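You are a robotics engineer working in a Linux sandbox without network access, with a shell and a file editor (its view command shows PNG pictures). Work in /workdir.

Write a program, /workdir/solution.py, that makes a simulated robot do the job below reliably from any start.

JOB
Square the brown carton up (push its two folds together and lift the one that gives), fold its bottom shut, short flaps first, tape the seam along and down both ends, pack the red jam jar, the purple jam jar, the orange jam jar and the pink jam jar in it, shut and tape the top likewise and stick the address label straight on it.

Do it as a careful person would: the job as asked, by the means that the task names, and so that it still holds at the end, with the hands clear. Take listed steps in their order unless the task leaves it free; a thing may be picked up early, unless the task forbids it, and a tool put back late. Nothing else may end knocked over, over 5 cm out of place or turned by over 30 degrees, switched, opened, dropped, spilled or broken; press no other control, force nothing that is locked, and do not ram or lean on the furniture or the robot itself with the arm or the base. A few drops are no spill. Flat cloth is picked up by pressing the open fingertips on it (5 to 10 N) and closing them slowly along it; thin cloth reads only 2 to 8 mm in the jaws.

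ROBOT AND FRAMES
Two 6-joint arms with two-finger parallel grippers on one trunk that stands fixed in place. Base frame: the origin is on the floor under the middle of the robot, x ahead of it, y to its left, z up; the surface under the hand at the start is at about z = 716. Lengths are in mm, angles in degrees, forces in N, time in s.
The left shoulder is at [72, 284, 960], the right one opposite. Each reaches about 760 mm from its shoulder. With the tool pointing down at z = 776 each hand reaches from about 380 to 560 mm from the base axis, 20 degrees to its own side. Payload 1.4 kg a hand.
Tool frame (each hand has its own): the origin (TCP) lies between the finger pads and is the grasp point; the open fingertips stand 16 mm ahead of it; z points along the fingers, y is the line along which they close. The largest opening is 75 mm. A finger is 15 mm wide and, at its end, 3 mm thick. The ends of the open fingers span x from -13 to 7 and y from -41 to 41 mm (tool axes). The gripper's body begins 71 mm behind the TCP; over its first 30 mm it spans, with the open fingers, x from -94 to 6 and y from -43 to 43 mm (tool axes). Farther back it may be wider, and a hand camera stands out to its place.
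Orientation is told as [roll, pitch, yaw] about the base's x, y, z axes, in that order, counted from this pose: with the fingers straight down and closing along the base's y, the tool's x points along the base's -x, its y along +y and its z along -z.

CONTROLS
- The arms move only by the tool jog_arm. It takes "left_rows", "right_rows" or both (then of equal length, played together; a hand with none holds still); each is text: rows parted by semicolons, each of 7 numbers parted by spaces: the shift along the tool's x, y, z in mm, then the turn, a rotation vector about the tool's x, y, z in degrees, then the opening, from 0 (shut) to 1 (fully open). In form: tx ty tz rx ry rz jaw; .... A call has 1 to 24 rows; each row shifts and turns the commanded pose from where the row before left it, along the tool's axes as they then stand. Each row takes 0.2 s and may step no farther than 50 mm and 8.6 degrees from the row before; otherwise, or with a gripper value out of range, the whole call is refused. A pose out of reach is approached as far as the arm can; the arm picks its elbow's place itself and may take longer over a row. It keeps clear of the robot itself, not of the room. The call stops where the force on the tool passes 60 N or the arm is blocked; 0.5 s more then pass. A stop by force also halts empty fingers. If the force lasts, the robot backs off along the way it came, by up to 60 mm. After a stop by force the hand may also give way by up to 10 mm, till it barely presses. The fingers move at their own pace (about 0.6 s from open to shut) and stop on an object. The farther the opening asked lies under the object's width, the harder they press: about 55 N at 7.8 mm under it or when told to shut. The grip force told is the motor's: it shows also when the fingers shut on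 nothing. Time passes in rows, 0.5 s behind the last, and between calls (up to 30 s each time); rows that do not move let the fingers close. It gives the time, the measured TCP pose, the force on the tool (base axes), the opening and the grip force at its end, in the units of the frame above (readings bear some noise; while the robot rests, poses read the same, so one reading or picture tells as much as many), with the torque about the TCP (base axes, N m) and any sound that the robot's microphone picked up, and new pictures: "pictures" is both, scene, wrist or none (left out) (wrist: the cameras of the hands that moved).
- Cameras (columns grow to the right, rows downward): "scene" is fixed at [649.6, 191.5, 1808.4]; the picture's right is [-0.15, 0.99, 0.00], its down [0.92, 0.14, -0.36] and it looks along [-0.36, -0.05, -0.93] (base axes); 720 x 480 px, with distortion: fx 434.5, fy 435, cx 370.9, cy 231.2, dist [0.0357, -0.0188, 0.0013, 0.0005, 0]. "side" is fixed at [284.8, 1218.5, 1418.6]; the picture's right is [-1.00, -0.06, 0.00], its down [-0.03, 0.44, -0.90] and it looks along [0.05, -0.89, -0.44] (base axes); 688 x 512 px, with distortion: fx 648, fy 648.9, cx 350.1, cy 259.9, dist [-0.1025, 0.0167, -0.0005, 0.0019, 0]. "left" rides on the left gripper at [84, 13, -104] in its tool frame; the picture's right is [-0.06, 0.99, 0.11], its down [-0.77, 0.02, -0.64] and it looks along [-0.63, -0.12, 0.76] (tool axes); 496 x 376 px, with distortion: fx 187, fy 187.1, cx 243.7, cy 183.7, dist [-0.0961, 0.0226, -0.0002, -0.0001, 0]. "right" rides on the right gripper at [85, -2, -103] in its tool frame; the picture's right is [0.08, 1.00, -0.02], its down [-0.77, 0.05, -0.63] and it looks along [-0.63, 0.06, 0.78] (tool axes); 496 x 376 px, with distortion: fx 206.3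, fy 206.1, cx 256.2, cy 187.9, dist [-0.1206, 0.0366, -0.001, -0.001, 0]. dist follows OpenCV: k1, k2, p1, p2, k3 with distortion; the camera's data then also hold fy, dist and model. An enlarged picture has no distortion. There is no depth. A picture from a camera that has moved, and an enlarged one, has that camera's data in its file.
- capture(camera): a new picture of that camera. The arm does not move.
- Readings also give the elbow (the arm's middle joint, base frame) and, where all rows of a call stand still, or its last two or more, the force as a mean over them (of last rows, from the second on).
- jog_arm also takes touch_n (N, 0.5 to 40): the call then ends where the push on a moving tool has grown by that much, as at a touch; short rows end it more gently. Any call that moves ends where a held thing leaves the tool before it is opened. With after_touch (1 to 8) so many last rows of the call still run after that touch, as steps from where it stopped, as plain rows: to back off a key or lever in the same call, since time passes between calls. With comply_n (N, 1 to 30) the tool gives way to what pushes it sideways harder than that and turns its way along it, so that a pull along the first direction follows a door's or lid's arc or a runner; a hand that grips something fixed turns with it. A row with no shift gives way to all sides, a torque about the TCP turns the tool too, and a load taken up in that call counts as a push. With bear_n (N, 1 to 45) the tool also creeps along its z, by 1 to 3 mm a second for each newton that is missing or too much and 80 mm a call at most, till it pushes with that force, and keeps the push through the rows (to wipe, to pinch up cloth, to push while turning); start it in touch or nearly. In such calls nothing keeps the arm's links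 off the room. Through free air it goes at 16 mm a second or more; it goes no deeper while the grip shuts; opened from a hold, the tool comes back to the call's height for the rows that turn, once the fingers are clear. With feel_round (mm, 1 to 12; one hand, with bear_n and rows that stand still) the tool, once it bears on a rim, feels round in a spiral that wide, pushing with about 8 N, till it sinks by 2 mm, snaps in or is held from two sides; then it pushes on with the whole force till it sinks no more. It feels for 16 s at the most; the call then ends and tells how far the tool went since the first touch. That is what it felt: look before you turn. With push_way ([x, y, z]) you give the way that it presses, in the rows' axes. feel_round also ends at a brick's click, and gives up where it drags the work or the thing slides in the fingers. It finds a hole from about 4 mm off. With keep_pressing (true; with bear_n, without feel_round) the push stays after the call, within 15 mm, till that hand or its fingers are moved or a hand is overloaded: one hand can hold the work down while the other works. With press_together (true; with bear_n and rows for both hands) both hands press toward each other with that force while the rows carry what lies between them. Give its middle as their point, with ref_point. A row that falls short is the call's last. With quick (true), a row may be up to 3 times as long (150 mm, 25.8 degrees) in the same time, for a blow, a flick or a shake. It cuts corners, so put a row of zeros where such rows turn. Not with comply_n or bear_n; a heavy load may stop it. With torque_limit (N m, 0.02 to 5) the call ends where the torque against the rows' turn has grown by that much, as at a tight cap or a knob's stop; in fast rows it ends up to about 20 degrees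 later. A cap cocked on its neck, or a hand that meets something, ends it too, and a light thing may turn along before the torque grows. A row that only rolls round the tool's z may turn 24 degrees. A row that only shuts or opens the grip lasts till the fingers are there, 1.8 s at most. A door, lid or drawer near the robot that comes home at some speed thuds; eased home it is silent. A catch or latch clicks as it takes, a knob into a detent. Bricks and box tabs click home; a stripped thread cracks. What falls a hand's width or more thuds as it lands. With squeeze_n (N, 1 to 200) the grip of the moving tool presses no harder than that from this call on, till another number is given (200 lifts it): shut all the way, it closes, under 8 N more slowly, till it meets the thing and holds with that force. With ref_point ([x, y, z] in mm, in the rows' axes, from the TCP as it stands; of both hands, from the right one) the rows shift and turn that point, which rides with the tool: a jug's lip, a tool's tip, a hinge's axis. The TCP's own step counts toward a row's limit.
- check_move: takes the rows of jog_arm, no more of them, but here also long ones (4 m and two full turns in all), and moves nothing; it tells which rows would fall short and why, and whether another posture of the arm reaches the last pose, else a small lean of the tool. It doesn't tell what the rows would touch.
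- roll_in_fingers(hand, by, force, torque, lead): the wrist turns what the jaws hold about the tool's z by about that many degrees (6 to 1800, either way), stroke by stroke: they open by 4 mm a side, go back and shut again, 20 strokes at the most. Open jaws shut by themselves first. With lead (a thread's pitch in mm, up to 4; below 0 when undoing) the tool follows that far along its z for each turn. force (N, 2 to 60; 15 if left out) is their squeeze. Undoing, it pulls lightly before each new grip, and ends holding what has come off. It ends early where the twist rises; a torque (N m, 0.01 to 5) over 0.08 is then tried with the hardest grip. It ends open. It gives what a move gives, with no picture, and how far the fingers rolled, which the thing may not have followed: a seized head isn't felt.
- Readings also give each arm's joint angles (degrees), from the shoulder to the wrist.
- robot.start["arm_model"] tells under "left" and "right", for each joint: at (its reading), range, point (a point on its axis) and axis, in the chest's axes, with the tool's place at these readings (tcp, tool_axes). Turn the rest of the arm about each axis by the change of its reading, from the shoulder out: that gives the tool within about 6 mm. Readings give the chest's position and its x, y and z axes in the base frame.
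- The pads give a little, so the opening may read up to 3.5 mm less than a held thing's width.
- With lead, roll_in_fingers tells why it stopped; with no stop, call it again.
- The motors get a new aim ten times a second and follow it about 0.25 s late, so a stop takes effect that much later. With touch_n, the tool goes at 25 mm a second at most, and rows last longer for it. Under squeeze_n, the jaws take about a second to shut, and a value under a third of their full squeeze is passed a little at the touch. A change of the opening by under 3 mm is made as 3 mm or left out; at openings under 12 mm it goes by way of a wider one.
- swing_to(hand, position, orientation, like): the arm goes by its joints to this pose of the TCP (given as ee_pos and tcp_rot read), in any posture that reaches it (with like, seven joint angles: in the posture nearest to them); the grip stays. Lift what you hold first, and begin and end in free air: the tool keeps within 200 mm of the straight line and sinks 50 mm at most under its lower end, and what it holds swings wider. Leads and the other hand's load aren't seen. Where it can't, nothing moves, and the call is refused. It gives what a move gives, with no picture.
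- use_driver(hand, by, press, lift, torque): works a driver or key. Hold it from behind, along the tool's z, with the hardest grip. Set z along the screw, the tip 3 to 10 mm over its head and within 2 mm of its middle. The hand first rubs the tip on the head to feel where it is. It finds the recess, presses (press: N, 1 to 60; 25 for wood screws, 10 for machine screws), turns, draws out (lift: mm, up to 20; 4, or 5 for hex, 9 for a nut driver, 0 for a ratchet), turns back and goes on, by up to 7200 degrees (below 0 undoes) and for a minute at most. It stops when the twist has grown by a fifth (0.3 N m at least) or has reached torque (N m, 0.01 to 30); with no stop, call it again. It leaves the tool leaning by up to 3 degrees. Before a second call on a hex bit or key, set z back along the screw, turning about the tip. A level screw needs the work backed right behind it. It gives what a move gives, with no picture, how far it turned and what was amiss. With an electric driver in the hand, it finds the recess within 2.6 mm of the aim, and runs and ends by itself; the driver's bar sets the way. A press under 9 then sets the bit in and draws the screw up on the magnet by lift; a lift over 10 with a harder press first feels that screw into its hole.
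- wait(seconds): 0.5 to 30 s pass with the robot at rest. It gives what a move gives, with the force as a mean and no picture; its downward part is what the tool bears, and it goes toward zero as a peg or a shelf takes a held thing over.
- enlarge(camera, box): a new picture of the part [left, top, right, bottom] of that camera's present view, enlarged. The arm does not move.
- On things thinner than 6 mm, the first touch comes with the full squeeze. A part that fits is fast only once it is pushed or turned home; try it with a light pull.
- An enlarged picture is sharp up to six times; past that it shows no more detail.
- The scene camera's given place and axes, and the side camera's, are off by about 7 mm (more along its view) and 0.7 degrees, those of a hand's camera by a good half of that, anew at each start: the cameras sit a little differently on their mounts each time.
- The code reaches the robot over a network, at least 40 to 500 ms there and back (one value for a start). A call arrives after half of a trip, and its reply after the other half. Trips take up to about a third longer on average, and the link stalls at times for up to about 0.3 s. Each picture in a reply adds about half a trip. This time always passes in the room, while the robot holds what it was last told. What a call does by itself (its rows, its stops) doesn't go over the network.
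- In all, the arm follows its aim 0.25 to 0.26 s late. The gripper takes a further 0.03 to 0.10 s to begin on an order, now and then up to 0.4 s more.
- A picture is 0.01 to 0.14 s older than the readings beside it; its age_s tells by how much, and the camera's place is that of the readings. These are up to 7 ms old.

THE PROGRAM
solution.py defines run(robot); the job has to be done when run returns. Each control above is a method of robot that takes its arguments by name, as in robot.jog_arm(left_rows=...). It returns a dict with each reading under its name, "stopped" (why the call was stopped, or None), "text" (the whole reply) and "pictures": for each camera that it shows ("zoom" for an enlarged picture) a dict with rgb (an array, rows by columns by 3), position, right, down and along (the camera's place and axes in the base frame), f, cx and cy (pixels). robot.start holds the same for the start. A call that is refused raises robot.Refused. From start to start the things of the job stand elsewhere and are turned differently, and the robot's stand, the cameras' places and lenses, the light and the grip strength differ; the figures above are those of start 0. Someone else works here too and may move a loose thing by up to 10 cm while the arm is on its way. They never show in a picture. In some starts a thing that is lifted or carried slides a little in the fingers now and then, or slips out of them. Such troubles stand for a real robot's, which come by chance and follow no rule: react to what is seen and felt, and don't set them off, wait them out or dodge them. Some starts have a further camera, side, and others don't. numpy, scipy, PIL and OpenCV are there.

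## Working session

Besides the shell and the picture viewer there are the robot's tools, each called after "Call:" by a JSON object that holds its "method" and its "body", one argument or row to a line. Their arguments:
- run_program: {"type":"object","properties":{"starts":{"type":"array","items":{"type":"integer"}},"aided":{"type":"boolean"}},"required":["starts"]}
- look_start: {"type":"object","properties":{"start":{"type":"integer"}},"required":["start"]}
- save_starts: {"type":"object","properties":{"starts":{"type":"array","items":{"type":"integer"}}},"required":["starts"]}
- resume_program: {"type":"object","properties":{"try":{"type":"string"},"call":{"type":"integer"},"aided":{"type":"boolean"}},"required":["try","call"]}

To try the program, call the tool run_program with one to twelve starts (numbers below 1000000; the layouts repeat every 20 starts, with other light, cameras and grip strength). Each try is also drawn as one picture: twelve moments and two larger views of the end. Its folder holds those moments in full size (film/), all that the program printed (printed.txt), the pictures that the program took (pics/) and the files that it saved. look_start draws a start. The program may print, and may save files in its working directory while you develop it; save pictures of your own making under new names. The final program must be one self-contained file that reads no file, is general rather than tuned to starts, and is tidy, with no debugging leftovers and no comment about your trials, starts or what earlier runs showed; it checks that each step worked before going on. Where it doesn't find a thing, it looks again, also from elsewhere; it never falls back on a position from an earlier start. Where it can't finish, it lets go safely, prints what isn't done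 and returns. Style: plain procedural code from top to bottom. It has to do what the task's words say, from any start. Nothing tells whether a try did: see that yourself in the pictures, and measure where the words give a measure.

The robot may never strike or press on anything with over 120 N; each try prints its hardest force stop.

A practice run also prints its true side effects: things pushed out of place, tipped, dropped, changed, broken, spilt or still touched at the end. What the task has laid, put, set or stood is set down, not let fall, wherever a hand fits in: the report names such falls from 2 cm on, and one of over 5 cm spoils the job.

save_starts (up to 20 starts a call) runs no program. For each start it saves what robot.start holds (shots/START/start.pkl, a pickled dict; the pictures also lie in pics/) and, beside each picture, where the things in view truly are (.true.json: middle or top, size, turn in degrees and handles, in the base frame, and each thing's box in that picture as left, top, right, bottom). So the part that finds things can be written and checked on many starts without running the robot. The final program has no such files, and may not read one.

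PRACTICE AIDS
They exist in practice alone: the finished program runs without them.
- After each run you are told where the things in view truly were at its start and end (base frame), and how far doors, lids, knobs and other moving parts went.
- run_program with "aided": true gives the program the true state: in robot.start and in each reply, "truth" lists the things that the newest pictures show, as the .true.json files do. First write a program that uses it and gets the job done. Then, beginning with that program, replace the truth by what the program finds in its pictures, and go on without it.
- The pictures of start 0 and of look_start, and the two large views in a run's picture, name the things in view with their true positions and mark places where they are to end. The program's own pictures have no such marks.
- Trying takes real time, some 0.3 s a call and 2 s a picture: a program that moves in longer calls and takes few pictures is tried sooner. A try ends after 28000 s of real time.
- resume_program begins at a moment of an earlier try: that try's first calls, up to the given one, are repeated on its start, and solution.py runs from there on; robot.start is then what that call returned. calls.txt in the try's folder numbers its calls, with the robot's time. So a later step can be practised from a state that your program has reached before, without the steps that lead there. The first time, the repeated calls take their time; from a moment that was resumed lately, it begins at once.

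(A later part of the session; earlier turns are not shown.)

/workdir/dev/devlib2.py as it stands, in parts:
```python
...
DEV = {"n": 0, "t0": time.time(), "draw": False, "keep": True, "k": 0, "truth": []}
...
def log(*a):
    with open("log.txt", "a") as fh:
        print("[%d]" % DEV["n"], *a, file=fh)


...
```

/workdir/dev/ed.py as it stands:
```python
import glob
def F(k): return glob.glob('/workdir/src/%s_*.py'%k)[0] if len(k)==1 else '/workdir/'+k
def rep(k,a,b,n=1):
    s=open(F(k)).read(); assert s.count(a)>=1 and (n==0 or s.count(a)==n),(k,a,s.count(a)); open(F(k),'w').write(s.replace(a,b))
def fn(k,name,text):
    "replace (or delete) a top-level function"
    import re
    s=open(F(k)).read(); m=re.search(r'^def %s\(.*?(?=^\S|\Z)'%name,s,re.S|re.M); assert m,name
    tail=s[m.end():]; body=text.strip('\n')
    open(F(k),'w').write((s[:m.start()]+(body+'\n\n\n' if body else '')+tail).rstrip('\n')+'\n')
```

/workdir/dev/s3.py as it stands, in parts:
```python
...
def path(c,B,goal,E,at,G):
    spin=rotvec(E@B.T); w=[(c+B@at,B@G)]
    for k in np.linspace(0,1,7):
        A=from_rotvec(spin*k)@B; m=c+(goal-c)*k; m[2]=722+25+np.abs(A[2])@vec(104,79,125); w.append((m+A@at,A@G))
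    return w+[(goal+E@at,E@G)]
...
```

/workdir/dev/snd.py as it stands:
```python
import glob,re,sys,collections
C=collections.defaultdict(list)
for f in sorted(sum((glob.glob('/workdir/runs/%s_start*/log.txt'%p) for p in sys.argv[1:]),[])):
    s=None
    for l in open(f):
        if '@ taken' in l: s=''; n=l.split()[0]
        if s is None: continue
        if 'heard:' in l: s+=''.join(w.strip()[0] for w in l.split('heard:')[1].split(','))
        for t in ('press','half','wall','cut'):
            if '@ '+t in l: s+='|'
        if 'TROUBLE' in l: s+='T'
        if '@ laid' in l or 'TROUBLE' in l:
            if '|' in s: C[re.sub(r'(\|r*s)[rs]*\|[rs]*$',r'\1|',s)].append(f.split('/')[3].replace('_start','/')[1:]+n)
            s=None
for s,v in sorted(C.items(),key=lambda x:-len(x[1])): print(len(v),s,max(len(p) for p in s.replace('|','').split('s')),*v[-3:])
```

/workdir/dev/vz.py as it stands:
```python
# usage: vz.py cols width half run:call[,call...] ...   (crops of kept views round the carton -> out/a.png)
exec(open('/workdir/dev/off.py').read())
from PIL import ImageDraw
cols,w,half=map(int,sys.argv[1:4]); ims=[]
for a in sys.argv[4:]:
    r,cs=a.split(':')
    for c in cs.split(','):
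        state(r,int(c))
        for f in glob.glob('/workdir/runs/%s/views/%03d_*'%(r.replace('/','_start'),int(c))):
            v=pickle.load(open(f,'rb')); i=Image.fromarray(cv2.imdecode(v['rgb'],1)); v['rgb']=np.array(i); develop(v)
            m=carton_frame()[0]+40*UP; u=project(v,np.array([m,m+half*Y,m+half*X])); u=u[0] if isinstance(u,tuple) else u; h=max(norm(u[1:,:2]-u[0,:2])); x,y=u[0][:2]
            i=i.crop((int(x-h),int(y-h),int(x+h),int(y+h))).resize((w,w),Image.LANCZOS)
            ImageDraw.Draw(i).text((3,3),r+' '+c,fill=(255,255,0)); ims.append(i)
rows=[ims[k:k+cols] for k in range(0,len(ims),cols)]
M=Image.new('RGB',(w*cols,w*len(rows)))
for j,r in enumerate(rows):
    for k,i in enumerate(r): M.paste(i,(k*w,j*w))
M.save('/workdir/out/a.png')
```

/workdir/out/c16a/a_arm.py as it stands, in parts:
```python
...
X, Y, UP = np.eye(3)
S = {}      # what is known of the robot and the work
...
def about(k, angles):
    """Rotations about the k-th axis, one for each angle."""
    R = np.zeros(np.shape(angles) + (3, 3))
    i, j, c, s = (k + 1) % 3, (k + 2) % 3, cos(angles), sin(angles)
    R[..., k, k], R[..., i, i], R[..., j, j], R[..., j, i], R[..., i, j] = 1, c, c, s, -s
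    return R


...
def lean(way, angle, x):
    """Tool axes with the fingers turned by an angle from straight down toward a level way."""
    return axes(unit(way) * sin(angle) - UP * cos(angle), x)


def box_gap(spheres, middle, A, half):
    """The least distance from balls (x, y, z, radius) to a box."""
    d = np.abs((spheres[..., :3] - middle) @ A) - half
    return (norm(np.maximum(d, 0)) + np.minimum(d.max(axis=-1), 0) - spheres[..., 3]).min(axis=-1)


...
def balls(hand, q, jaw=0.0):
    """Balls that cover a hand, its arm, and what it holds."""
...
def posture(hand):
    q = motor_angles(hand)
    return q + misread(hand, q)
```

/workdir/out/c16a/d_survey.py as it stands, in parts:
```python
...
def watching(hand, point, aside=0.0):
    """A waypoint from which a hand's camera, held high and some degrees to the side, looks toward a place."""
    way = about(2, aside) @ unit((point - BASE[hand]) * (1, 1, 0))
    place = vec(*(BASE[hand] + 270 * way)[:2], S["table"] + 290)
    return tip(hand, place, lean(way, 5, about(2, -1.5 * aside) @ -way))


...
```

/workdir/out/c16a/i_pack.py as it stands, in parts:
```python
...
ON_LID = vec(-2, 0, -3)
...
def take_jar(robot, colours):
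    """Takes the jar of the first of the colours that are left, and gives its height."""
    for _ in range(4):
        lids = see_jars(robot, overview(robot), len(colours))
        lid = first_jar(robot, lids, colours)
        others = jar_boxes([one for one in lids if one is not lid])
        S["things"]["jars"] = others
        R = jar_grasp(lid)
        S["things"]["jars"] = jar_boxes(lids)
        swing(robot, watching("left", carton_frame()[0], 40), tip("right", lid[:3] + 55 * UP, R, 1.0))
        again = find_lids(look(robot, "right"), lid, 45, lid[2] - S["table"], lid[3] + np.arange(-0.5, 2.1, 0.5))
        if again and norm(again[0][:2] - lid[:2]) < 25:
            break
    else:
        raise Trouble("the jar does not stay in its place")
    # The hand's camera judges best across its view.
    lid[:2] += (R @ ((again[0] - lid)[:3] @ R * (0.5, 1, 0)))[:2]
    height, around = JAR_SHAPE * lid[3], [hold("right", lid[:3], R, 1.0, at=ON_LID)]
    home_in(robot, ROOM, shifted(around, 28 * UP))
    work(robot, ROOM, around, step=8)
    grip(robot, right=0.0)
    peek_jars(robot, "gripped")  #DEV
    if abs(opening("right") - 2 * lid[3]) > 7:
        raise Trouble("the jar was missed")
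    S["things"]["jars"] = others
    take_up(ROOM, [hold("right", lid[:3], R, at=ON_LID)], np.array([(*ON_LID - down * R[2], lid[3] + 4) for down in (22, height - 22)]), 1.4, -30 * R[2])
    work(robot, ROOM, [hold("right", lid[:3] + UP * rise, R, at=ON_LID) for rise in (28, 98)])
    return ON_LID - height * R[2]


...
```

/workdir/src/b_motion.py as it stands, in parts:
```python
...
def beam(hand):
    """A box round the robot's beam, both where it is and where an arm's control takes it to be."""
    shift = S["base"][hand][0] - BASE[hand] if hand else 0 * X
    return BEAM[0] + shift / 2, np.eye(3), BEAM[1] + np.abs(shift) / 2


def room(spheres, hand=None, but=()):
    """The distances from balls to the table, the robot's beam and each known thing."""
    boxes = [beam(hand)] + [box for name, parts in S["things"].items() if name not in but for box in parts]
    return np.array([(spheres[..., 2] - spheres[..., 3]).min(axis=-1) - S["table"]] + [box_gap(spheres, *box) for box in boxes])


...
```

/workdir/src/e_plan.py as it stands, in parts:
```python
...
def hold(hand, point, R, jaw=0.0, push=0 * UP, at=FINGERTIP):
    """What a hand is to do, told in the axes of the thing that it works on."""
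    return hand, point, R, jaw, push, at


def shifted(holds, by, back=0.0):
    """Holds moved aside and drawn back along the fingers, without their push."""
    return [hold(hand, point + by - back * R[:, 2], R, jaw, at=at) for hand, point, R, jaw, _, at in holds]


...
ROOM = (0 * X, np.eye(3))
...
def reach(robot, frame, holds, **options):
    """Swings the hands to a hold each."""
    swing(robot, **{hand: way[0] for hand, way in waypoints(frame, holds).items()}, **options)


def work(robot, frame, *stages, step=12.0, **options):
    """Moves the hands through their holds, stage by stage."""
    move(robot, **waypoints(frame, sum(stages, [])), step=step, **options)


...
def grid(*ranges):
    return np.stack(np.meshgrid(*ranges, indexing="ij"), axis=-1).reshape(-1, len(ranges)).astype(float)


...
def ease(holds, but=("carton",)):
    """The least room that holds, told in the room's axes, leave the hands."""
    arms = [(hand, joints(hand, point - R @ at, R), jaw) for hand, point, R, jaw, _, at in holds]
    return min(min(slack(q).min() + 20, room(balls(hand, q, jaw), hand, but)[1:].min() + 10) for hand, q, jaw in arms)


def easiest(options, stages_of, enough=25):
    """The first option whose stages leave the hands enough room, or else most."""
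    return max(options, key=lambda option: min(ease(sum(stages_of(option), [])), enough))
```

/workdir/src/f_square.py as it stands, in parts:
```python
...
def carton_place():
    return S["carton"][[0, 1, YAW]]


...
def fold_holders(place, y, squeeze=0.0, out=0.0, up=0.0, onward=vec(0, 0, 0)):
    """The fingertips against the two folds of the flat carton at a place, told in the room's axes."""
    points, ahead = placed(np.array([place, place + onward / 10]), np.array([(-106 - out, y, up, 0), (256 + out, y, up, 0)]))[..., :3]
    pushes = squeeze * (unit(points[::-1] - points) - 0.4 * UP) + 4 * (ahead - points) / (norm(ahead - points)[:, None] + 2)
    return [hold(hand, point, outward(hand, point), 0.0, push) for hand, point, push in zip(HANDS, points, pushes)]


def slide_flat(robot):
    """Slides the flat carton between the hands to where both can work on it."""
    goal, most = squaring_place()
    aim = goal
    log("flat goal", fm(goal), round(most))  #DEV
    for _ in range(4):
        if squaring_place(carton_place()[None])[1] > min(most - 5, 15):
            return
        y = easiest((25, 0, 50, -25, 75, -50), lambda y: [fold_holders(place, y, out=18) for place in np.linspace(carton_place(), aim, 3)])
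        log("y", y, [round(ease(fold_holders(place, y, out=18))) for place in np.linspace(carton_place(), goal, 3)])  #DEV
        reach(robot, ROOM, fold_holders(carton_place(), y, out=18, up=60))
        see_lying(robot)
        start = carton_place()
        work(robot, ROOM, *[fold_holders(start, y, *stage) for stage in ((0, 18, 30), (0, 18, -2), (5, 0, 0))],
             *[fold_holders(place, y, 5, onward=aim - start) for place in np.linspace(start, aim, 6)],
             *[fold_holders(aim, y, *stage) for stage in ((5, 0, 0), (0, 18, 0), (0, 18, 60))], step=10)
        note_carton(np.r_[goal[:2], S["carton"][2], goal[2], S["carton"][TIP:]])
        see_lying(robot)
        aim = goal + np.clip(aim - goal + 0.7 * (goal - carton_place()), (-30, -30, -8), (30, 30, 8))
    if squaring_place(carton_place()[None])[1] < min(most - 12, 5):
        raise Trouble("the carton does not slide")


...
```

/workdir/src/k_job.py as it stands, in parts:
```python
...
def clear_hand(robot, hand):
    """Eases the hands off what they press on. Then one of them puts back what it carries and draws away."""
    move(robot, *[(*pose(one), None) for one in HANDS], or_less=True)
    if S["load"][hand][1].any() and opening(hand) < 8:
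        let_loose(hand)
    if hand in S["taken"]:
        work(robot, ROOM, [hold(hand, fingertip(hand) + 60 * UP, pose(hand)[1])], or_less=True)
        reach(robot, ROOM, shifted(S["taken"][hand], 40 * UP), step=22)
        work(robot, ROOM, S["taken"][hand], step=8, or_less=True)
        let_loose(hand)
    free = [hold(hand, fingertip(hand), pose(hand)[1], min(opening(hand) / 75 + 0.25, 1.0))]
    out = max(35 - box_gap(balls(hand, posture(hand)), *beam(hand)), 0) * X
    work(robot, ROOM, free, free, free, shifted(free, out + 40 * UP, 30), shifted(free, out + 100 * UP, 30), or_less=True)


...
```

```bash
cd /workdir && python3 dev/snd.py 093 | cut -c1-200 | head -40; sed -n '/^\[56[0-9]\]/,/^\[586\]/p' runs/093_start62/log.txt | grep "seam\|held\|taken" | cut -c1-170;  python3 dev/vz.py 4 400 110 093/62:586,590,597,601
```

```text
6 r|rrr|rrrrrrr|rrs| 13 93/75[235] 93/81[526] 93/93[236]
4 r|rrrr|rrrrrr|rrs| 13 93/62[670] 93/76[236] 93/93[529]
3 r|rrr|rrrrrrrr|rs| 13 93/67[361] 93/76[510] 93/79[542]
2 r|rrrr|rrrrrrr|rrs| 14 93/100[270] 93/79[240]
1 r|rrr|rrrrrrrr|rrs| 14 93/100[595]
1 r|rrrr|rrrrrrr|rs| 13 93/62[239]
1 |rrrrr|rrrrrr|rrs| 13 93/64[239]
1 r|rrr|rrrrrr|rrs| 12 93/64[538]
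1 rsr|srrrrr|rrrrrr|rrs| 13 93/65[536]
1 || 0 93/69[241]
1 r|srrrr|rrrrrrrr|rrs| 14 93/75[533]
1 r|rrr|rrrrrr|rs| 11 93/81[237]
[560] seam 0 0
[563] @ held (404,78,768) y37 t90 r0 sk92 (90,90,90,nan)(90,90,88,90) L(399,84,172) F(-1,1,1) g0 R(464,41,103) F(-0,1,-16) g0
[579] @ taken gun (379,533,782) y-44 t1 in hand (3,-2,2) g21.8 ['rip', 'snap']
```

View /workdir/out/a.png

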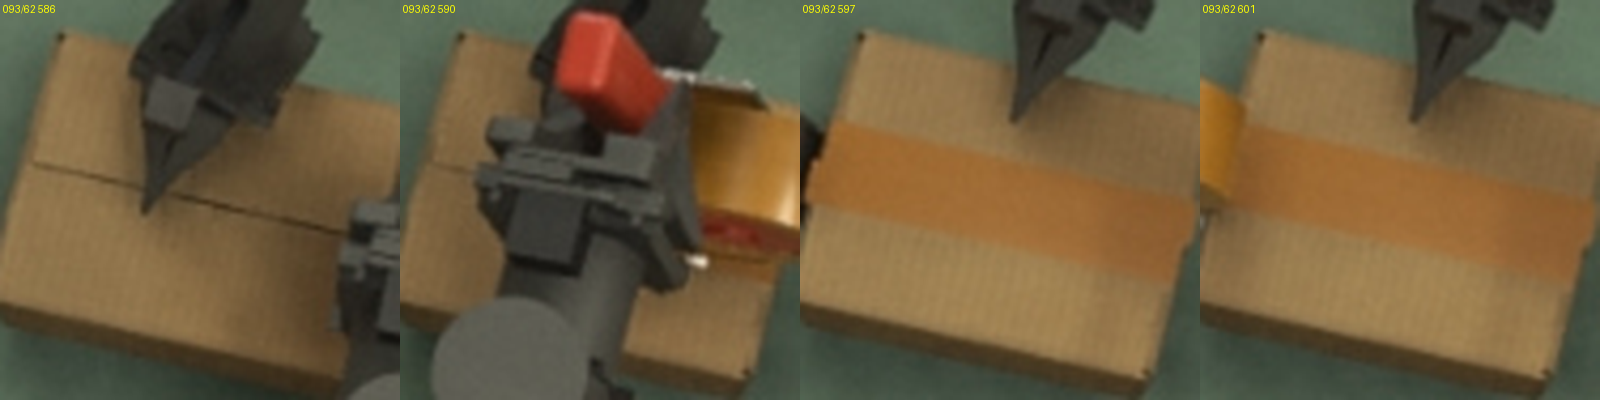

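```bash
cd /workdir && python3 dev/v.py 3 520 093/62:615,616,617; sed -n '1,215p' src/c_vision.py
```

```text
# ---------------------------------------------------------------- pictures

def look(robot, camera, around=None, reach=250.0):
    """A picture with all that is needed to measure in it; the scene camera can enlarge the part around a point."""
    if around is None:
        picture = robot.capture(camera=camera)["pictures"][camera]
    else:
        whole = S["scene"]
        pixels = project(whole, around + reach * np.vstack([np.eye(3), -np.eye(3)]) @ whole["axes"].T)
        box = np.clip([pixels.min(axis=0), pixels.max(axis=0)], 0, whole["rgb"].shape[1::-1])
        picture = robot.enlarge(camera=camera, box=[int(edge) for edge in box.ravel()])["pictures"]["zoom"]
    view = {"camera": camera, "rgb": picture["rgb"], "middle": vec(picture["cx"], picture["cy"]),
            "focal": vec(picture["f"], picture.get("fy", picture["f"])), "dist": vec(*picture.get("dist", np.zeros(5))),
            "told": (vec(*picture["position"]), np.column_stack([picture[key] for key in ("right", "down", "along")])),
            "arms": {hand: (motor_angles(hand), opening(hand) / 75) for hand in HANDS}}
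    keep_view(view)  #DEV
    return develop(view)


def camera_pose(view):
    """Where a camera truly was, by what is known of the joints' and the mounts' errors."""
    camera, (eye, A) = view["camera"], view["told"]
    eye, A = eye + A @ S["mount"][camera][:3], A @ from_rotvec(S["mount"][camera][3:])
    if camera in HANDS:
        q = view["arms"][camera][0]
        (told, true), (T, R) = forward(camera, np.array([q, q + misread(camera, q)]))
        eye, A = rectified(camera, eye, A)
        eye, A = true + R @ T.T @ (eye - told), R @ T.T @ A
    return eye, A


def develop(view):
    """Adds the camera's true pose, the arms, and the colours as they differ from the table's."""
    view["eye"], view["axes"] = camera_pose(view)
    spheres = np.vstack([balls(hand, q + misread(hand, q), jaw) for hand, (q, jaw) in view["arms"].items()])
    view["balls"] = spheres[norm(spheres[:, :3] - view["eye"]) > spheres[:, 3] + 30]
    light = np.log(cv2.GaussianBlur(view["rgb"].astype(np.float32), (0, 0), 0.8) + 4)
    hues = np.dstack([light[..., 0] - light[..., 1], light[..., 1] - light[..., 2], light.mean(axis=2)])
    view["tint"] = S["tint"].get(view["camera"], vec(-0.07, 0.2, 4.6))
    seen = sample(hues, project(view, table_grid(np.arange(280, 620, 8), np.arange(-400, 500, 8))))
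    seen = seen[np.abs(seen - view["tint"]) @ vec(1, 0.3, 0.1) < (0.1 if view["camera"] in S["tint"] else 0.3)]
    if len(seen) > 300:
        cool = seen[:, 0] - seen[:, 1] / 3
        view["tint"] = np.median(seen[np.abs(cool - np.percentile(cool, 25)) < 0.04], axis=0)
    view["hues"] = hues - view["tint"]
    return view


def table_grid(xs, ys, height=0.0):
    return np.stack(np.meshgrid(xs, ys, [S["table"] + height], indexing="ij"), axis=-1)[:, :, 0]


def project(view, points):
    """The pixels of points; not a number for those behind the camera or far to its side."""
    d = (points - view["eye"]) @ view["axes"]
    depth = np.where(d[..., 2] > 0.38 * norm(d), d[..., 2], np.nan)
    x, y, (k1, k2, p1, p2, k3) = d[..., 0] / depth, d[..., 1] / depth, view["dist"]
    r = x * x + y * y
    g = 1 + r * (k1 + r * (k2 + r * k3))
    bent = np.stack([x * g + 2 * p1 * x * y + p2 * (r + 2 * x * x), y * g + p1 * (r + 2 * y * y) + 2 * p2 * x * y], axis=-1)
    return view["middle"] + view["focal"] * bent


def sample(image, pixels):
    """An image's values at a grid of pixels; not a number outside it."""
    pixels = np.nan_to_num(pixels, nan=-9).astype(np.float32)
    return cv2.remap(image.astype(np.float32, copy=False), pixels[..., 0], pixels[..., 1], cv2.INTER_LINEAR, borderValue=(np.nan,) * 3)


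def hidden(view, points, spare=3.0):
    """Which points an arm hides."""
    rays, middles = points - view["eye"], view["balls"][:, :3] - view["eye"]
    along = unit(rays) @ middles.T
    nearest = np.clip(along, 0, norm(rays)[..., None])
    return (norm(middles) ** 2 - 2 * along * nearest + nearest ** 2 < (view["balls"][:, 3] + spare) ** 2).any(axis=-1)


def in_sight(view, points):
    pixels = project(view, points)
    return ((pixels > 4) & (pixels < vec(*view["rgb"].shape[1::-1]) - 5)).all(axis=-1) & ~hidden(view, points)


# Each colour test is above zero for its colour.

def brown(hues):
    return np.minimum(hues[..., 0] / 0.35, (hues[..., 0] + hues[..., 1]) / 0.58) - 0.5


def card(hues):
    return np.minimum(brown(hues), 0.65 - hues[..., 1])


def green(hues):
    return np.minimum(0.085 - np.abs(hues[..., 0] - hues[..., 1] / 3), 0.3 - np.abs(hues[..., 1])) * 6


def red(hues):
    return np.minimum(hues[..., 0] - 0.55, hues[..., 0] - hues[..., 1] - 0.48)


def yellow(hues):
    return hues[..., 1] - 0.6


def white(hues):
    return np.minimum(hues[..., 2] - 0.22, 0.3 - np.abs(hues[..., 0] + hues[..., 1]))


# ---------------------------------------------------------------- finding things

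CELL = 4.0
MAP_X, MAP_Y = np.arange(60, 900, CELL), np.arange(-720, 760, CELL)


def from_above(view, colour, height=0.0):
    """A map of the table as if all in view lay at one height: 1 for the colour, -1 for others, 0 where it isn't seen."""
    points = table_grid(MAP_X, MAP_Y, height)
    return (np.nan_to_num(np.clip(8 * colour(sample(view["hues"], project(view, points))), -1, 1)) * ~hidden(view, points)).astype(np.float32)


def stamp(shape, yaw, reach):
    """A shape, given as a function of its own x and y, drawn on the map's cells."""
    x, y = np.mgrid[-reach:reach + 1:CELL, -reach:reach + 1:CELL]
    return shape(x * cos(yaw) + y * sin(yaw), y * cos(yaw) - x * sin(yaw)).astype(np.float32)


def oblong(x, y, length, width):
    return 1.0 * ((np.abs(x) < length / 2) & (np.abs(y) < width / 2))


def best_match(seen, shape, yaws, reach):
    """How well a shape of signed weights fits a map at best (1 is perfect), and its x, y and yaw there."""
    found = []
    for yaw in yaws:
        weights = stamp(shape, yaw, reach)
        _, score, _, (j, i) = cv2.minMaxLoc(cv2.filter2D(seen, -1, weights / np.abs(weights).sum(), borderType=cv2.BORDER_CONSTANT))
        found.append((score, MAP_X[i], MAP_Y[j], yaw))
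    score, *place = max(found)
    return score, vec(*place)


def pierced(view, points, slabs):
    """Which rays from the camera through the points meet a slab."""
    middles, A, halves = slabs
    start = np.einsum("sj,sjk->sk", view["eye"] - middles, A)
    way = np.einsum("nj,sjk->nsk", points - view["eye"], A) + 1e-9
    one, two = (-halves - start) / way, (halves - start) / way
    return (np.maximum(np.minimum(one, two).max(axis=2), 0) < np.maximum(one, two).min(axis=2)).any(axis=1)


def covered(view, slabs, spare=4.0):
    """A map of where slabs hide the table."""
    points = table_grid(MAP_X, MAP_Y)
    return pierced(view, points.reshape(-1, 3), (*slabs[:2], slabs[2] + spare)).reshape(points.shape[:2])


def on_slabs(slabs, which, local):
    return slabs[0][which] + np.einsum("njk,nk->nj", slabs[1][which], local)


def outline_marks(view, colour, slabs, reach):
    """Points on the slabs' outline, each with the nearest edge of the image across it: slab, place on it, normal, pixel."""
    rim = [(k, *(side * np.eye(3)[1 - run]), *np.eye(3)[run], t)
           for k, half in enumerate(slabs[2]) for run in (0, 1) for side in (1, -1)
           for t in np.linspace(-half[run], half[run], 3 + int(half[run] / 4.5))[1:-1]]
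    rim = np.array(rim)
    which, out, run = rim[:, 0].astype(int), rim[:, 1:4], rim[:, 4:7]
    local = out * slabs[2][which] + run * rim[:, 7:]
    across = unit(np.cross(np.einsum("nj,njk->nk", on_slabs(slabs, which, local) - view["eye"], slabs[1][which]), run))
    across *= np.sign((across * out).sum(axis=1))[:, None]
    local[:, 2] = np.sign(across[:, 2]) * slabs[2][which, 2]
    points, beside = on_slabs(slabs, which, local), on_slabs(slabs, which, local + across / 4)
    keep = in_sight(view, points) & ~pierced(view, beside, slabs) & ~pierced(view, on_slabs(slabs, which, local + 5 * across), slabs)
    which, local, run, points, beside = which[keep], local[keep], run[keep], points[keep], beside[keep]
    if not keep.any():
        return which, local, np.zeros((0, 2)), np.zeros((0, 2))
    pixels = project(view, points)
    normal = unit(project(view, on_slabs(slabs, which, local + run)) - pixels)[:, ::-1] * (1, -1)
    normal *= 4 * ((project(view, beside) - pixels) * normal).sum(axis=1)[:, None]
    steps = np.linspace(-reach, reach, 41)
    values = colour(sample(view["hues"], pixels[:, None] + steps[:, None] * normal[:, None]))
    before, after = values[:, :-1], values[:, 1:]
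    edges = np.where((before > 0) & (after <= 0), steps[:-1] + before / (before - after + 1e-9) * reach / 20, np.inf)
    edge = edges[np.arange(len(edges)), np.abs(edges).argmin(axis=1)]
    pixels += np.where(np.isfinite(edge), edge, np.nan)[:, None] * normal
    steps = np.linspace(-4, 4, 17)
    for _ in range(2):
        hues = sample(view["hues"], pixels[:, None] + steps[:, None] * unit(normal)[:, None])
        fall = np.maximum(-np.diff(np.clip(colour(hues) + 0.5, 0, 1.3) * np.exp(hues[..., 2])), 1e-4) ** 3
        pixels += (fall @ (steps[1:] - 0.25) / fall.sum(axis=1))[:, None] * unit(normal)
    return which, local, normal, pixels


def misfit(view, slabs, marks):
    """How many millimetres each mark lies outside its edge."""
    which, local, normal, pixels = marks
    return ((project(view, on_slabs(slabs, which, local)) - pixels) * normal).sum(axis=1) / (normal ** 2).sum(axis=1)


def fit(views, colour, model, guess, doubt, reaches):
    """Fits the numbers of a model of slabs to the outline of a colour. Gives them, their covariance and the share of the outline found."""
    numbers, free = guess.astype(float), np.flatnonzero(doubt)
    for reach in reaches:
        marks = [outline_marks(view, colour, model(numbers), reach) for view in views]

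        def misses(trial):
            slabs = model(trial)
            return np.concatenate([misfit(view, slabs, found) for view, found in zip(views, marks)])

        miss = misses(numbers)
        slopes = np.column_stack([misses(numbers + 0.1 * np.eye(len(guess))[k]) - miss for k in free]) / 0.1
        seen = np.isfinite(slopes).all(axis=1)
        miss, slopes, change = miss[seen], slopes[seen], np.zeros(len(free))
```

View /workdir/out/a.png

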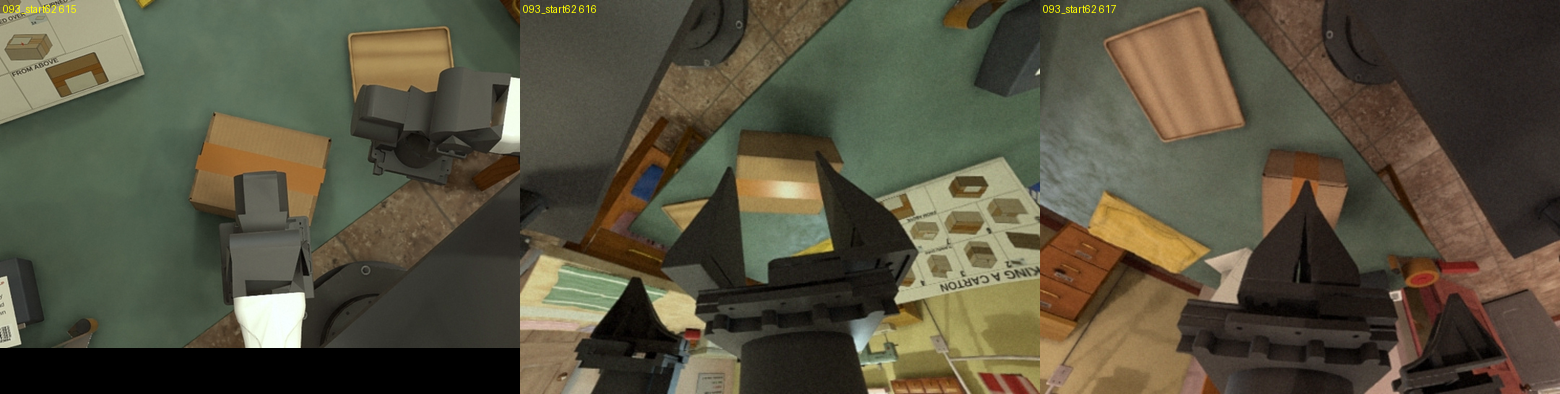

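```bash
cd /workdir && python3 - <<'EOF'
import sys; sys.path.insert(0,'dev')
from ed import *
rep('d','lean(way, 5, about(2, -1.5 * aside) @ -way))','lean(way, 22, about(2, -1.5 * aside) @ -way))')
rep('b','''def room(spheres, hand=None, but=()):''','''def from_beam(hand):
    """The shift that takes a hand well away from the beam."""
    return max(35 - box_gap(balls(hand, posture(hand)), *beam(hand)), 0) * X


def room(spheres, hand=None, but=()):''')
rep('k','''    out = max(35 - box_gap(balls(hand, posture(hand)), *beam(hand)), 0) * X
    work(robot, ROOM, free, free, free, shifted(free, out + 40 * UP, 30), shifted(free, out + 100 * UP, 30), or_less=True)''',
'''    work(robot, ROOM, free, free, free, *[shifted(free, from_beam(hand) + rise * UP, 30) for rise in (40, 100)], or_less=True)''')
rep('i','''    work(robot, ROOM, [hold("right", lid[:3] + UP * rise, R, at=ON_LID) for rise in (28, 98)])
''','''    work(robot, ROOM, [hold("right", lid[:3] + UP * rise, R, at=ON_LID) for rise in (28, 98)])
    work(robot, ROOM, [hold("right", lid[:3] + 100 * UP + from_beam("right"), R, at=ON_LID)])
''')
EOF
./mk && dev/dr dev/whole.txt 400 2>&1 | cut -c1-220 | tail -25
```

```text
0 18s |loo [0]spot (410,20,36) 25 [0]park (488,356,88) 30 |rea g34 [7]~lean l 14 [7]!! BEAM left 5 / 9 1 [9]~lean l 11 |squ [16]flat goal (470,-90,-75) 23 [16]y 75 [13, 60, 54] [18]renew l 17 (0.0,0.0,0.0) (0.0,0.0,0.0) 
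1 17s |loo [0]spot (430,-40,28) 30 [0]park (392,372,-84) 30 |rea g93 |squ [10]flat goal (490,-20,-80) 30 [10]y 75 [25, 57, 53] [23]renew l 20 (0.0,0.0,0.0) (0.0,0.0,0.0) [32]renew r 18 (0.0,0.0,0.0) (0.0,0.0,0.0) |sta [3
2 22s |loo [0]spot (440,-10,32) 28 [0]park (376,548,-44) 30 |rea g31 |squ [10]flat goal (520,150,-85) 30 [10]y 25 [28, 37, 36] [17]renew l 16 (0.0,0.0,0.0) (0.0,0.0,0.0) [32]renew r 18 (0.0,0.0,0.0) (0.0,0.0,0.0) [34]~le
3 22s |loo [0]spot (410,-30,36) 30 [0]park (552,356,72) 30 |rea g19 |squ [11]flat goal (440,-80,-70) 14 [11]y 75 [24, 56, 53] [17]renew l 16 (0.0,0.0,0.0) (0.0,0.0,0.0) [31]~lean r 11 [33]renew r 19 (0.0,0.0,0.0) (0.0,0.
4 13s |loo [0]spot (410,-40,32) 30 [0]park (296,340,-92) 30 |rea g38 |squ [10]flat goal (490,20,-80) 30 [10]y 25 [61, 58, 55] [17]renew l 16 (0.0,0.0,0.0) (0.0,0.0,0.0) [32]renew r 19 (0.0,0.0,0.0) (0.0,0.0,0.0) |sta [40
5 25s |loo [0]spot (420,10,32) 30 [0]park (296,596,-44) 30 |rea g28 |squ [10]flat goal (510,210,-85) 18 [10]y 25 [41, 31, 26] [21]renew l 18 (0.0,0.0,0.0) (0.0,0.0,0.0) [30]renew r 17 (0.0,0.0,0.0) (0.0,0.0,0.0) [32]~lea
6 12s |loo [0]spot (430,-40,28) 30 [0]park (328,516,-36) 30 |rea g91 |squ [10]flat goal (490,140,-75) 30 [10]y 75 [1, 38, 36] [21]renew l 18 (0.0,0.0,0.0) (0.0,0.0,0.0) [28]~lean r 8 [30]renew r 17 (0.0,0.0,0.0) (0.0,0.0
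7 10s |loo [0]spot (430,-40,28) 30 [0]park (328,324,-92) 30 |rea g69 |squ [10]flat goal (500,-10,-85) 30 [10]y 25 [36, 51, 55] [17]renew l 16 (0.0,0.0,0.0) (0.0,0.0,0.0) [32]renew r 19 (0.0,0.0,0.0) (0.0,0.0,0.0) |sta [4
8 18s |loo [0]spot (420,-40,32) 30 [0]park (264,276,80) 30 |rea g91 |squ [10]flat goal (500,80,-90) 30 [19]renew l 16 (0.0,0.0,0.0) (0.0,0.0,0.0) |sta [35]pinch right 52 15 25 [40]renew r 22 (0.0,0.0,0.0) (0.0,0.0,0.0) |
9 17s |loo [0]spot (430,-40,28) 30 [0]park (296,388,80) 30 |rea g26 |squ [10]flat goal (520,140,-90) 30 [10]y -50 [24, 23, 44] [21]renew l 18 (0.0,0.0,0.0) (0.0,0.0,0.0) [30]renew r 17 (0.0,0.0,0.0) (0.0,0.0,0.0) [32]~le
10 23s |loo [0]spot (410,90,40) 28 [0]park (232,548,-60) 14 |rea g43 |squ [10]flat goal (460,210,-70) 9 [10]y -25 [26, 10, 10] [17]renew l 16 (0.0,0.0,0.0) (0.0,0.0,0.0) [30]~lean r 11 [32]renew r 18 (0.0,0.0,0.0) (0.0,0
11 23s |loo [0]spot (390,-60,40) 21 [0]park (536,468,-60) 30 |rea g53 |squ [10]flat goal (450,-60,-70) 20 [10]y 25 [64, 57, 55] [17]renew l 16 (0.0,0.0,0.0) (0.0,0.0,0.0) [30]~lean r 12 [32]renew r 19 (0.0,0.0,0.0) (0.0,
12 12s |loo [0]spot (430,-40,28) 30 [0]park (568,468,-44) 25 |rea g90 |squ [10]flat goal (480,-50,-75) 30 [10]y 25 [29, 54, 50] [23]renew l 20 (0.0,0.0,0.0) (0.0,0.0,0.0) [30]~lean r 11 [32]renew r 18 (0.0,0.0,0.0) (0.0,
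13 17s |loo [0]spot (400,20,40) 30 [0]park (504,580,-36) 27 |rea g29 |squ [11]flat goal (430,120,-70) -1 [11]y 0 [29, 20, 35] [17]renew l 16 (0.0,0.0,0.0) (0.0,0.0,0.0) [32]renew r 18 (0.0,0.0,0.0) (0.0,0.0,0.0) |sta [40
14 14s |loo [0]spot (450,-20,32) 30 [0]park (376,436,-68) 30 |rea g36 |squ [10]flat goal (480,40,-70) 30 [10]y 25 [46, 51, 45] [23]renew l 20 (0.0,0.0,0.0) (0.0,0.0,0.0) [30]~lean r 16 [32]renew r 18 (0.0,0.0,0.0) (0.0,0
15 13s |loo [0]spot (450,-10,32) 27 [0]park (360,484,-36) 30 |rea g80 |squ [10]flat goal (500,100,-75) 30 [10]y 25 [37, 40, 43] [21]renew l 18 (0.0,0.0,0.0) (0.0,0.0,0.0) [28]~lean r 12 [30]renew r 17 (0.0,0.0,0.0) (0.0,
16 12s |loo [0]spot (440,-30,32) 30 [0]park (392,436,-52) 30 |rea g49 |squ [10]flat goal (490,30,-85) 30 [10]y 25 [39, 36, 55] [22]renew l 19 (0.0,0.0,0.0) (0.0,0.0,0.0) [31]renew r 18 (0.0,0.0,0.0) (0.0,0.0,0.0) |sta [3
17 11s |loo [0]spot (420,-40,28) 30 [0]park (584,372,-68) 30 |rea g60 |squ [10]flat goal (470,0,-70) 30 [10]y 50 [28, 46, 41] [22]renew l 19 (0.0,0.0,0.0) (0.0,0.0,0.0) [29]~lean r 16 [31]renew r 18 (0.0,0.0,0.0) (0.0,0.
18 18s |loo [0]spot (420,-40,32) 30 [0]park (280,324,80) 30 |rea g9 |squ [10]flat goal (510,140,-90) 30 [10]y 25 [54, 31, 46] [17]renew l 16 (0.0,0.0,0.0) (0.0,0.0,0.0) [31]renew r 18 (0.0,0.0,0.0) (0.0,0.0,0.0) [33]~lea
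19 23s |loo [0]spot (450,30,32) 30 [0]park (296,596,-52) 25 |rea g67 |squ [10]flat goal (510,210,-85) 19 [10]y -50 [20, 32, 41] [21]renew l 18 (0.0,0.0,0.0) (0.0,0.0,0.0) [30]renew r 17 (0.0,0.0,0.0) (0.0,0.0,0.0) [32]~l
```

```bash
cd /workdir && cat dev/dr; cat dev/whole.txt | head -40; ls /tmp/*.txt out/*.txt 2>/dev/null | head
```

```text
#!/bin/bash
cd /workdir
(python3 dev/dry2.py "$(cat $1)" "range(0,10)" > /tmp/o1 2>&1 &  python3 dev/dry2.py "$(cat $1)" "range(10,20)" > /tmp/o2 2>&1; wait); cat /tmp/o1 /tmp/o2 | cut -c1-${2:-400}
overview=lambda r: swing(r,aside("left"),aside("right"))
check_label=lambda r:None
find_label=lambda *a:None
is_shut=lambda r: watch_carton(r) or True
tape_ran=lambda: True
_tf=tape_far_half; tape_far_half=lambda r,f: _tf(r,f) or True
tell_fold=peek; lag_of=lambda f,o: 0*X
def fold(robot,frame,anchor,folder,k,goal,force): work(robot,frame,*[[anchor,folder(a,2)] for a in sweep(flap(k),goal)]); note_flap(k,goal)
get_to_know_arms=take_stock=lambda r:None
def square(robot):
    slide_flat(robot); open_folds(robot); set_creases(robot); S["carton"][SKEW]=90; note_carton(S["carton"])
def gg(place,t):
    o=[]
    for up in (0,40,75):
        h,pt,R,j,_,at=moved(lying(place,GUN_HEIGHT+up),gun_grasp(t,1.0))[0]; o+=[min(box_gap(balls(h,joints(h,pt,R),1),*b) for b in S["things"]["carton"])]
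    return "g%.0f"%min(o)
for st in (look_round,ready_gun,square,stand_up,shut_and_tape,turn_over,shut_and_tape,return_gun,stick_label):
    LOG.append('|'+st.__name__[:3])
    if st is ready_gun: LOG.append(gg(S["gun"],False))
    if st is return_gun: LOG.append(gg(S["gun's home"],False))
    st(robot)
    if st is stand_up: note_carton(resting(lying(S["spot"], ON_FLAPS)[0], (S["spot"][2], 90, 0), 90, 0, S["carton"][TOP]))
    if st is turn_over: S["things"].pop("jars")
LOG[:]=[re.sub(r'\d+ / \d+ |!! |\[0\]|\[\d+\](?=pi)','',l) for l in LOG if not re.search(r"HANDS.* -(8|9|10|11|12)$|lean . ([89]|1[0-7])$|lag|renew|label g|off|feeler|flat \(",l)]
/tmp/a.txt
/tmp/after.txt
/tmp/before.txt
/tmp/st.txt
/tmp/su.txt
/tmp/t.txt
/tmp/t1.txt
/tmp/t2.txt
```

```bash
cd /workdir && tail -c 400 /tmp/o1; echo; cat /tmp/o1 /tmp/o2 | grep -o "TROUBLE.*\|Error.*\|EXC.*" | cut -c1-150 | sort | uniq -c
```

```text
 |sta [35]pinch right 52 15 25 [40]renew r 22 (0.0,0.0,0.0) (0.0,0.0,0.0) |shu TROUBLE 'failures' []
9 17s |loo [0]spot (430,-40,28) 30 [0]park (296,388,80) 30 |rea g26 |squ [10]flat goal (520,140,-90) 30 [10]y -50 [24, 23, 44] [21]renew l 18 (0.0,0.0,0.0) (0.0,0.0,0.0) [30]renew r 17 (0.0,0.0,0.0) (0.0,0.0,0.0) [32]~lean r 11 [35]~lean r 9 |sta [38]pinch right 52 15 25 |shu TROUBLE 'failures' []

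     20 TROUBLE 'failures' []
```

```bash
cd /workdir && sed -i '1i S["failures"]=0' dev/whole.txt && grep -n "def begin" -A24 dev/devlib2.py | grep -n "S\b\|S\.\|S\[" ; python3 dev/dry2.py '
for y in (-100,-75,-50,-25,0,25,50,75,100):
    for h in fold_holders(carton_place(), y, out=18):
        hand, point, R, jaw, _, at = h
        q=joints(hand, point - R @ at, R); b=balls(hand,q,0)
        g={k:min([box_gap(b,*x) for x in v]+[99]) for k,v in S["things"].items() if k!="carton"}; g["beam"]=box_gap(b,*beam(hand)); g["slack"]=slack(q).min()+10
        k=min(g,key=g.get); LOG.append("%d %s %s %.0f;"%(y,hand[0],k,g[k]))
' "[6,0]"
```

```text
5:55-        S.update(pickle.load(open("/workdir/runs/%s/state/%d.pkl" % (resume[0], n), "rb")))
6:56-        DEV["n"] = resume[1]; S["unsure"] = S["unsure"] if isinstance(S.get("unsure"), dict) else dict.fromkeys(HANDS, 99); S.setdefault("taken", {})
6 0s -100 l beam -2; -100 r jars -4; -75 l beam 19; -75 r tray -14; -50 l beam 41; -50 r tray -14; -25 l slack 63; -25 r tray -14; 0 l slack 61; 0 r tray -14; 25 l slack 58; 25 r tray -13; 50 l slack 54; 50 r tray -11; 75 l slack 51; 75 r tray -9; 100 l gun 45; 100 r tray -8;
0 0s -100 l gun -14; -100 r beam -49; -75 l gun -10; -75 r beam -41; -50 l gun -8; -50 r beam -41; -25 l gun 2; -25 r beam -41; 0 l gun 13; 0 r beam -41; 25 l gun 24; 25 r beam -33; 50 l gun 30; 50 r beam -16; 75 l gun 42; 75 r beam 3; 100 l gun 40; 100 r beam 23;
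```

```bash
cd /workdir && python3 - <<'EOF'
import sys; sys.path.insert(0,'dev')
from ed import *
rep('dev/devlib2.py','S.setdefault("taken", {})','S.setdefault("taken", {}); S.setdefault("failures", 0)')
rep('f','''        y = easiest((25, 0, 50, -25, 75, -50), lambda y: [fold_holders(place, y, out=18) for place in np.linspace(carton_place(), aim, 3)])
        log("y", y, [round(ease(fold_holders(place, y, out=18))) for place in np.linspace(carton_place(), goal, 3)])  #DEV
        reach(robot, ROOM, fold_holders(carton_place(), y, out=18, up=60))''',
'''        out, y = easiest(grid((18, 11, 5), (25, 0, 50, -25, 75, -50, 95)),
                         lambda option: [fold_holders(place, option[1], 0, option[0]) for place in np.linspace(carton_place(), aim, 3)], 18)
        log("y", y, out, [round(ease(fold_holders(place, y, 0, out))) for place in np.linspace(carton_place(), goal, 3)])  #DEV
        reach(robot, ROOM, fold_holders(carton_place(), y, 0, out, 60))''')
rep('f','((0, 18, 30), (0, 18, -2), (5, 0, 0))','((0, out, 30), (0, out, -2), (5, 0, 0))')
rep('f','((5, 0, 0), (0, 18, 0), (0, 18, 60))','((5, 0, 0), (0, out, 0), (0, out, 60))')
EOF
./mk && dev/dr dev/whole.txt 900 2>&1 | sed 's/|loo.*|squ//; s/\[[0-9]*\]//g; s/flat goal//' | cut -c1-230
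```

```text
0 24s   (470,-90,-75) 23 y 95.0 18.0 [29, 54, 48] |sta pinch left 60 0 25 |shu seam 0 0 |tur ~lean l 18 |shu seam 0 0 |ret g82 |sti
1 16s   (490,-20,-80) 30 y 50.0 18.0 [18, 58, 57] renew l 20 (0.0,0.0,0.0) (0.0,0.0,0.0) renew r 18 (0.0,0.0,0.0) (0.0,0.0,0.0) |sta pinch left 52 5 25 |shu renew l 17 (0.0,0.0,0.0) (0.0,0.0,0.0) off 0 renew r 16 (0.0,0.0,0.0) (0.
2 21s   (520,150,-85) 30 y 25.0 18.0 [28, 37, 36] renew l 16 (0.0,0.0,0.0) (0.0,0.0,0.0) renew r 18 (0.0,0.0,0.0) (0.0,0.0,0.0) ~lean r 15 ~lean r 14 |sta pinch right 52 20 25 |shu renew r 16 (0.0,0.0,0.0) (0.0,0.0,0.0) renew l 16
3 22s   (440,-80,-70) 14 y 75.0 18.0 [24, 56, 53] renew l 16 (0.0,0.0,0.0) (0.0,0.0,0.0) ~lean r 11 renew r 19 (0.0,0.0,0.0) (0.0,0.0,0.0) ~lean r 11 ~lean r 11 |sta pinch left 68 0 25 |shu renew l 22 (0.0,0.0,0.0) (0.0,0.0,0.0) o
4 13s   (490,20,-80) 30 y 25.0 18.0 [61, 58, 55] renew l 16 (0.0,0.0,0.0) (0.0,0.0,0.0) renew r 19 (0.0,0.0,0.0) (0.0,0.0,0.0) |sta pinch left 44 5 25 |shu renew l 21 (0.0,0.0,0.0) (0.0,0.0,0.0) off 0 renew r 17 (0.0,0.0,0.0) (0.0
5 24s   (510,210,-85) 18 y 25.0 18.0 [41, 31, 26] renew l 18 (0.0,0.0,0.0) (0.0,0.0,0.0) renew r 17 (0.0,0.0,0.0) (0.0,0.0,0.0) ~lean r 18 ~lean r 17 |sta pinch right 52 15 25 |shu renew r 16 (0.0,0.0,0.0) (0.0,0.0,0.0) off 0 rene
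6 14s   (490,140,-75) 30 y 75.0 5.0 [14, 48, 35] renew l 18 (0.0,0.0,0.0) (0.0,0.0,0.0) ~lean r 8 renew r 17 (0.0,0.0,0.0) (0.0,0.0,0.0) ~lean r 8 ~lean r 8 ~lean r 12 ~lean r 11 |sta pinch left 52 15 25 |shu renew l 17 (0.0,0.0,0
7 12s   (500,-10,-85) 30 y 25.0 18.0 [36, 51, 55] renew l 16 (0.0,0.0,0.0) (0.0,0.0,0.0) renew r 19 (0.0,0.0,0.0) (0.0,0.0,0.0) |sta pinch left 44 10 25 |shu renew l 21 (0.0,0.0,0.0) (0.0,0.0,0.0) off 0 renew r 17 (0.0,0.0,0.0) (0
8 20s   (500,80,-90) 30 renew l 16 (0.0,0.0,0.0) (0.0,0.0,0.0) |sta pinch right 52 15 25 renew r 22 (0.0,0.0,0.0) (0.0,0.0,0.0) |shu off 0 renew r 17 (0.0,0.0,0.0) (0.0,0.0,0.0) flat (0,0,0) renew l 26 (0.0,0.0,0.0) (0.0,0.0,0.0) 
9 19s   (520,140,-90) 30 y -50.0 18.0 [24, 23, 44] renew l 18 (0.0,0.0,0.0) (0.0,0.0,0.0) renew r 17 (0.0,0.0,0.0) (0.0,0.0,0.0) ~lean r 11 ~lean r 9 |sta pinch right 52 15 25 |shu renew r 16 (0.0,0.0,0.0) (0.0,0.0,0.0) off 0 rene
10 31s   (460,210,-70) 9 y -25.0 18.0 [26, 10, 10] ~lean r 18 |sta pinch left 52 15 24 |shu seam 0 0 |tur |shu seam 0 0 |ret g109 |sti
11 23s   (450,-60,-70) 20 y 25.0 18.0 [64, 57, 55] renew l 16 (0.0,0.0,0.0) (0.0,0.0,0.0) ~lean r 12 renew r 19 (0.0,0.0,0.0) (0.0,0.0,0.0) ~lean r 12 ~lean r 12 ~lean r 8 |sta pinch left 60 0 25 |shu renew l 21 (0.0,0.0,0.0) (0.0
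12 12s   (480,-50,-75) 30 y 25.0 18.0 [29, 54, 50] renew l 20 (0.0,0.0,0.0) (0.0,0.0,0.0) ~lean r 11 renew r 18 (0.0,0.0,0.0) (0.0,0.0,0.0) ~lean r 11 ~lean r 11 |sta pinch left 52 0 25 |shu renew l 17 (0.0,0.0,0.0) (0.0,0.0,0.0) 
13 17s   (430,120,-70) -1 y 0.0 18.0 [29, 20, 35] renew l 16 (0.0,0.0,0.0) (0.0,0.0,0.0) renew r 18 (0.0,0.0,0.0) (0.0,0.0,0.0) |sta pinch left 68 0 17 ~lean l 16 ~lean l 16 ~lean l 16 |shu renew l 21 (0.0,0.0,0.0) (0.0,0.0,0.0) o
14 14s   (480,40,-70) 30 y 25.0 18.0 [46, 51, 45] renew l 20 (0.0,0.0,0.0) (0.0,0.0,0.0) ~lean r 16 renew r 18 (0.0,0.0,0.0) (0.0,0.0,0.0) ~lean r 16 ~lean r 16 ~lean r 12 ~lean r 12 |sta pinch left 52 0 25 ~lean l 12 ~lean l 12 ~
15 13s   (500,100,-75) 30 y 25.0 18.0 [37, 40, 43] renew l 18 (0.0,0.0,0.0) (0.0,0.0,0.0) ~lean r 12 renew r 17 (0.0,0.0,0.0) (0.0,0.0,0.0) ~lean r 12 ~lean r 12 ~lean r 11 ~lean r 11 |sta pinch left 44 10 25 |shu renew l 17 (0.0,
16 12s   (490,30,-85) 30 y 25.0 18.0 [39, 36, 55] renew l 19 (0.0,0.0,0.0) (0.0,0.0,0.0) renew r 18 (0.0,0.0,0.0) (0.0,0.0,0.0) |sta pinch left 44 15 23 |shu renew l 17 (0.0,0.0,0.0) (0.0,0.0,0.0) off 0 renew r 17 (0.0,0.0,0.0) (0
17 13s   (470,0,-70) 30 y 25.0 18.0 [22, 44, 46] renew l 16 (0.0,0.0,0.0) (0.0,0.0,0.0) ~lean r 16 renew r 19 (0.0,0.0,0.0) (0.0,0.0,0.0) ~lean r 16 ~lean r 16 ~lean r 11 ~lean r 11 |sta pinch left 60 0 25 |shu renew l 21 (0.0,0.0
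18 20s   (510,140,-90) 30 y 25.0 18.0 [54, 31, 46] renew l 16 (0.0,0.0,0.0) (0.0,0.0,0.0) renew r 18 (0.0,0.0,0.0) (0.0,0.0,0.0) ~lean r 12 ~lean r 11 |sta pinch right 52 15 25 |shu renew r 16 (0.0,0.0,0.0) (0.0,0.0,0.0) renew l 1
19 26s   (510,210,-85) 19 y -50.0 18.0 [20, 32, 41] renew l 18 (0.0,0.0,0.0) (0.0,0.0,0.0) renew r 17 (0.0,0.0,0.0) (0.0,0.0,0.0) ~lean r 19 ~lean r 17 |sta pinch right 52 15 25 |shu renew r 16 (0.0,0.0,0.0) (0.0,0.0,0.0) off 0 re
```

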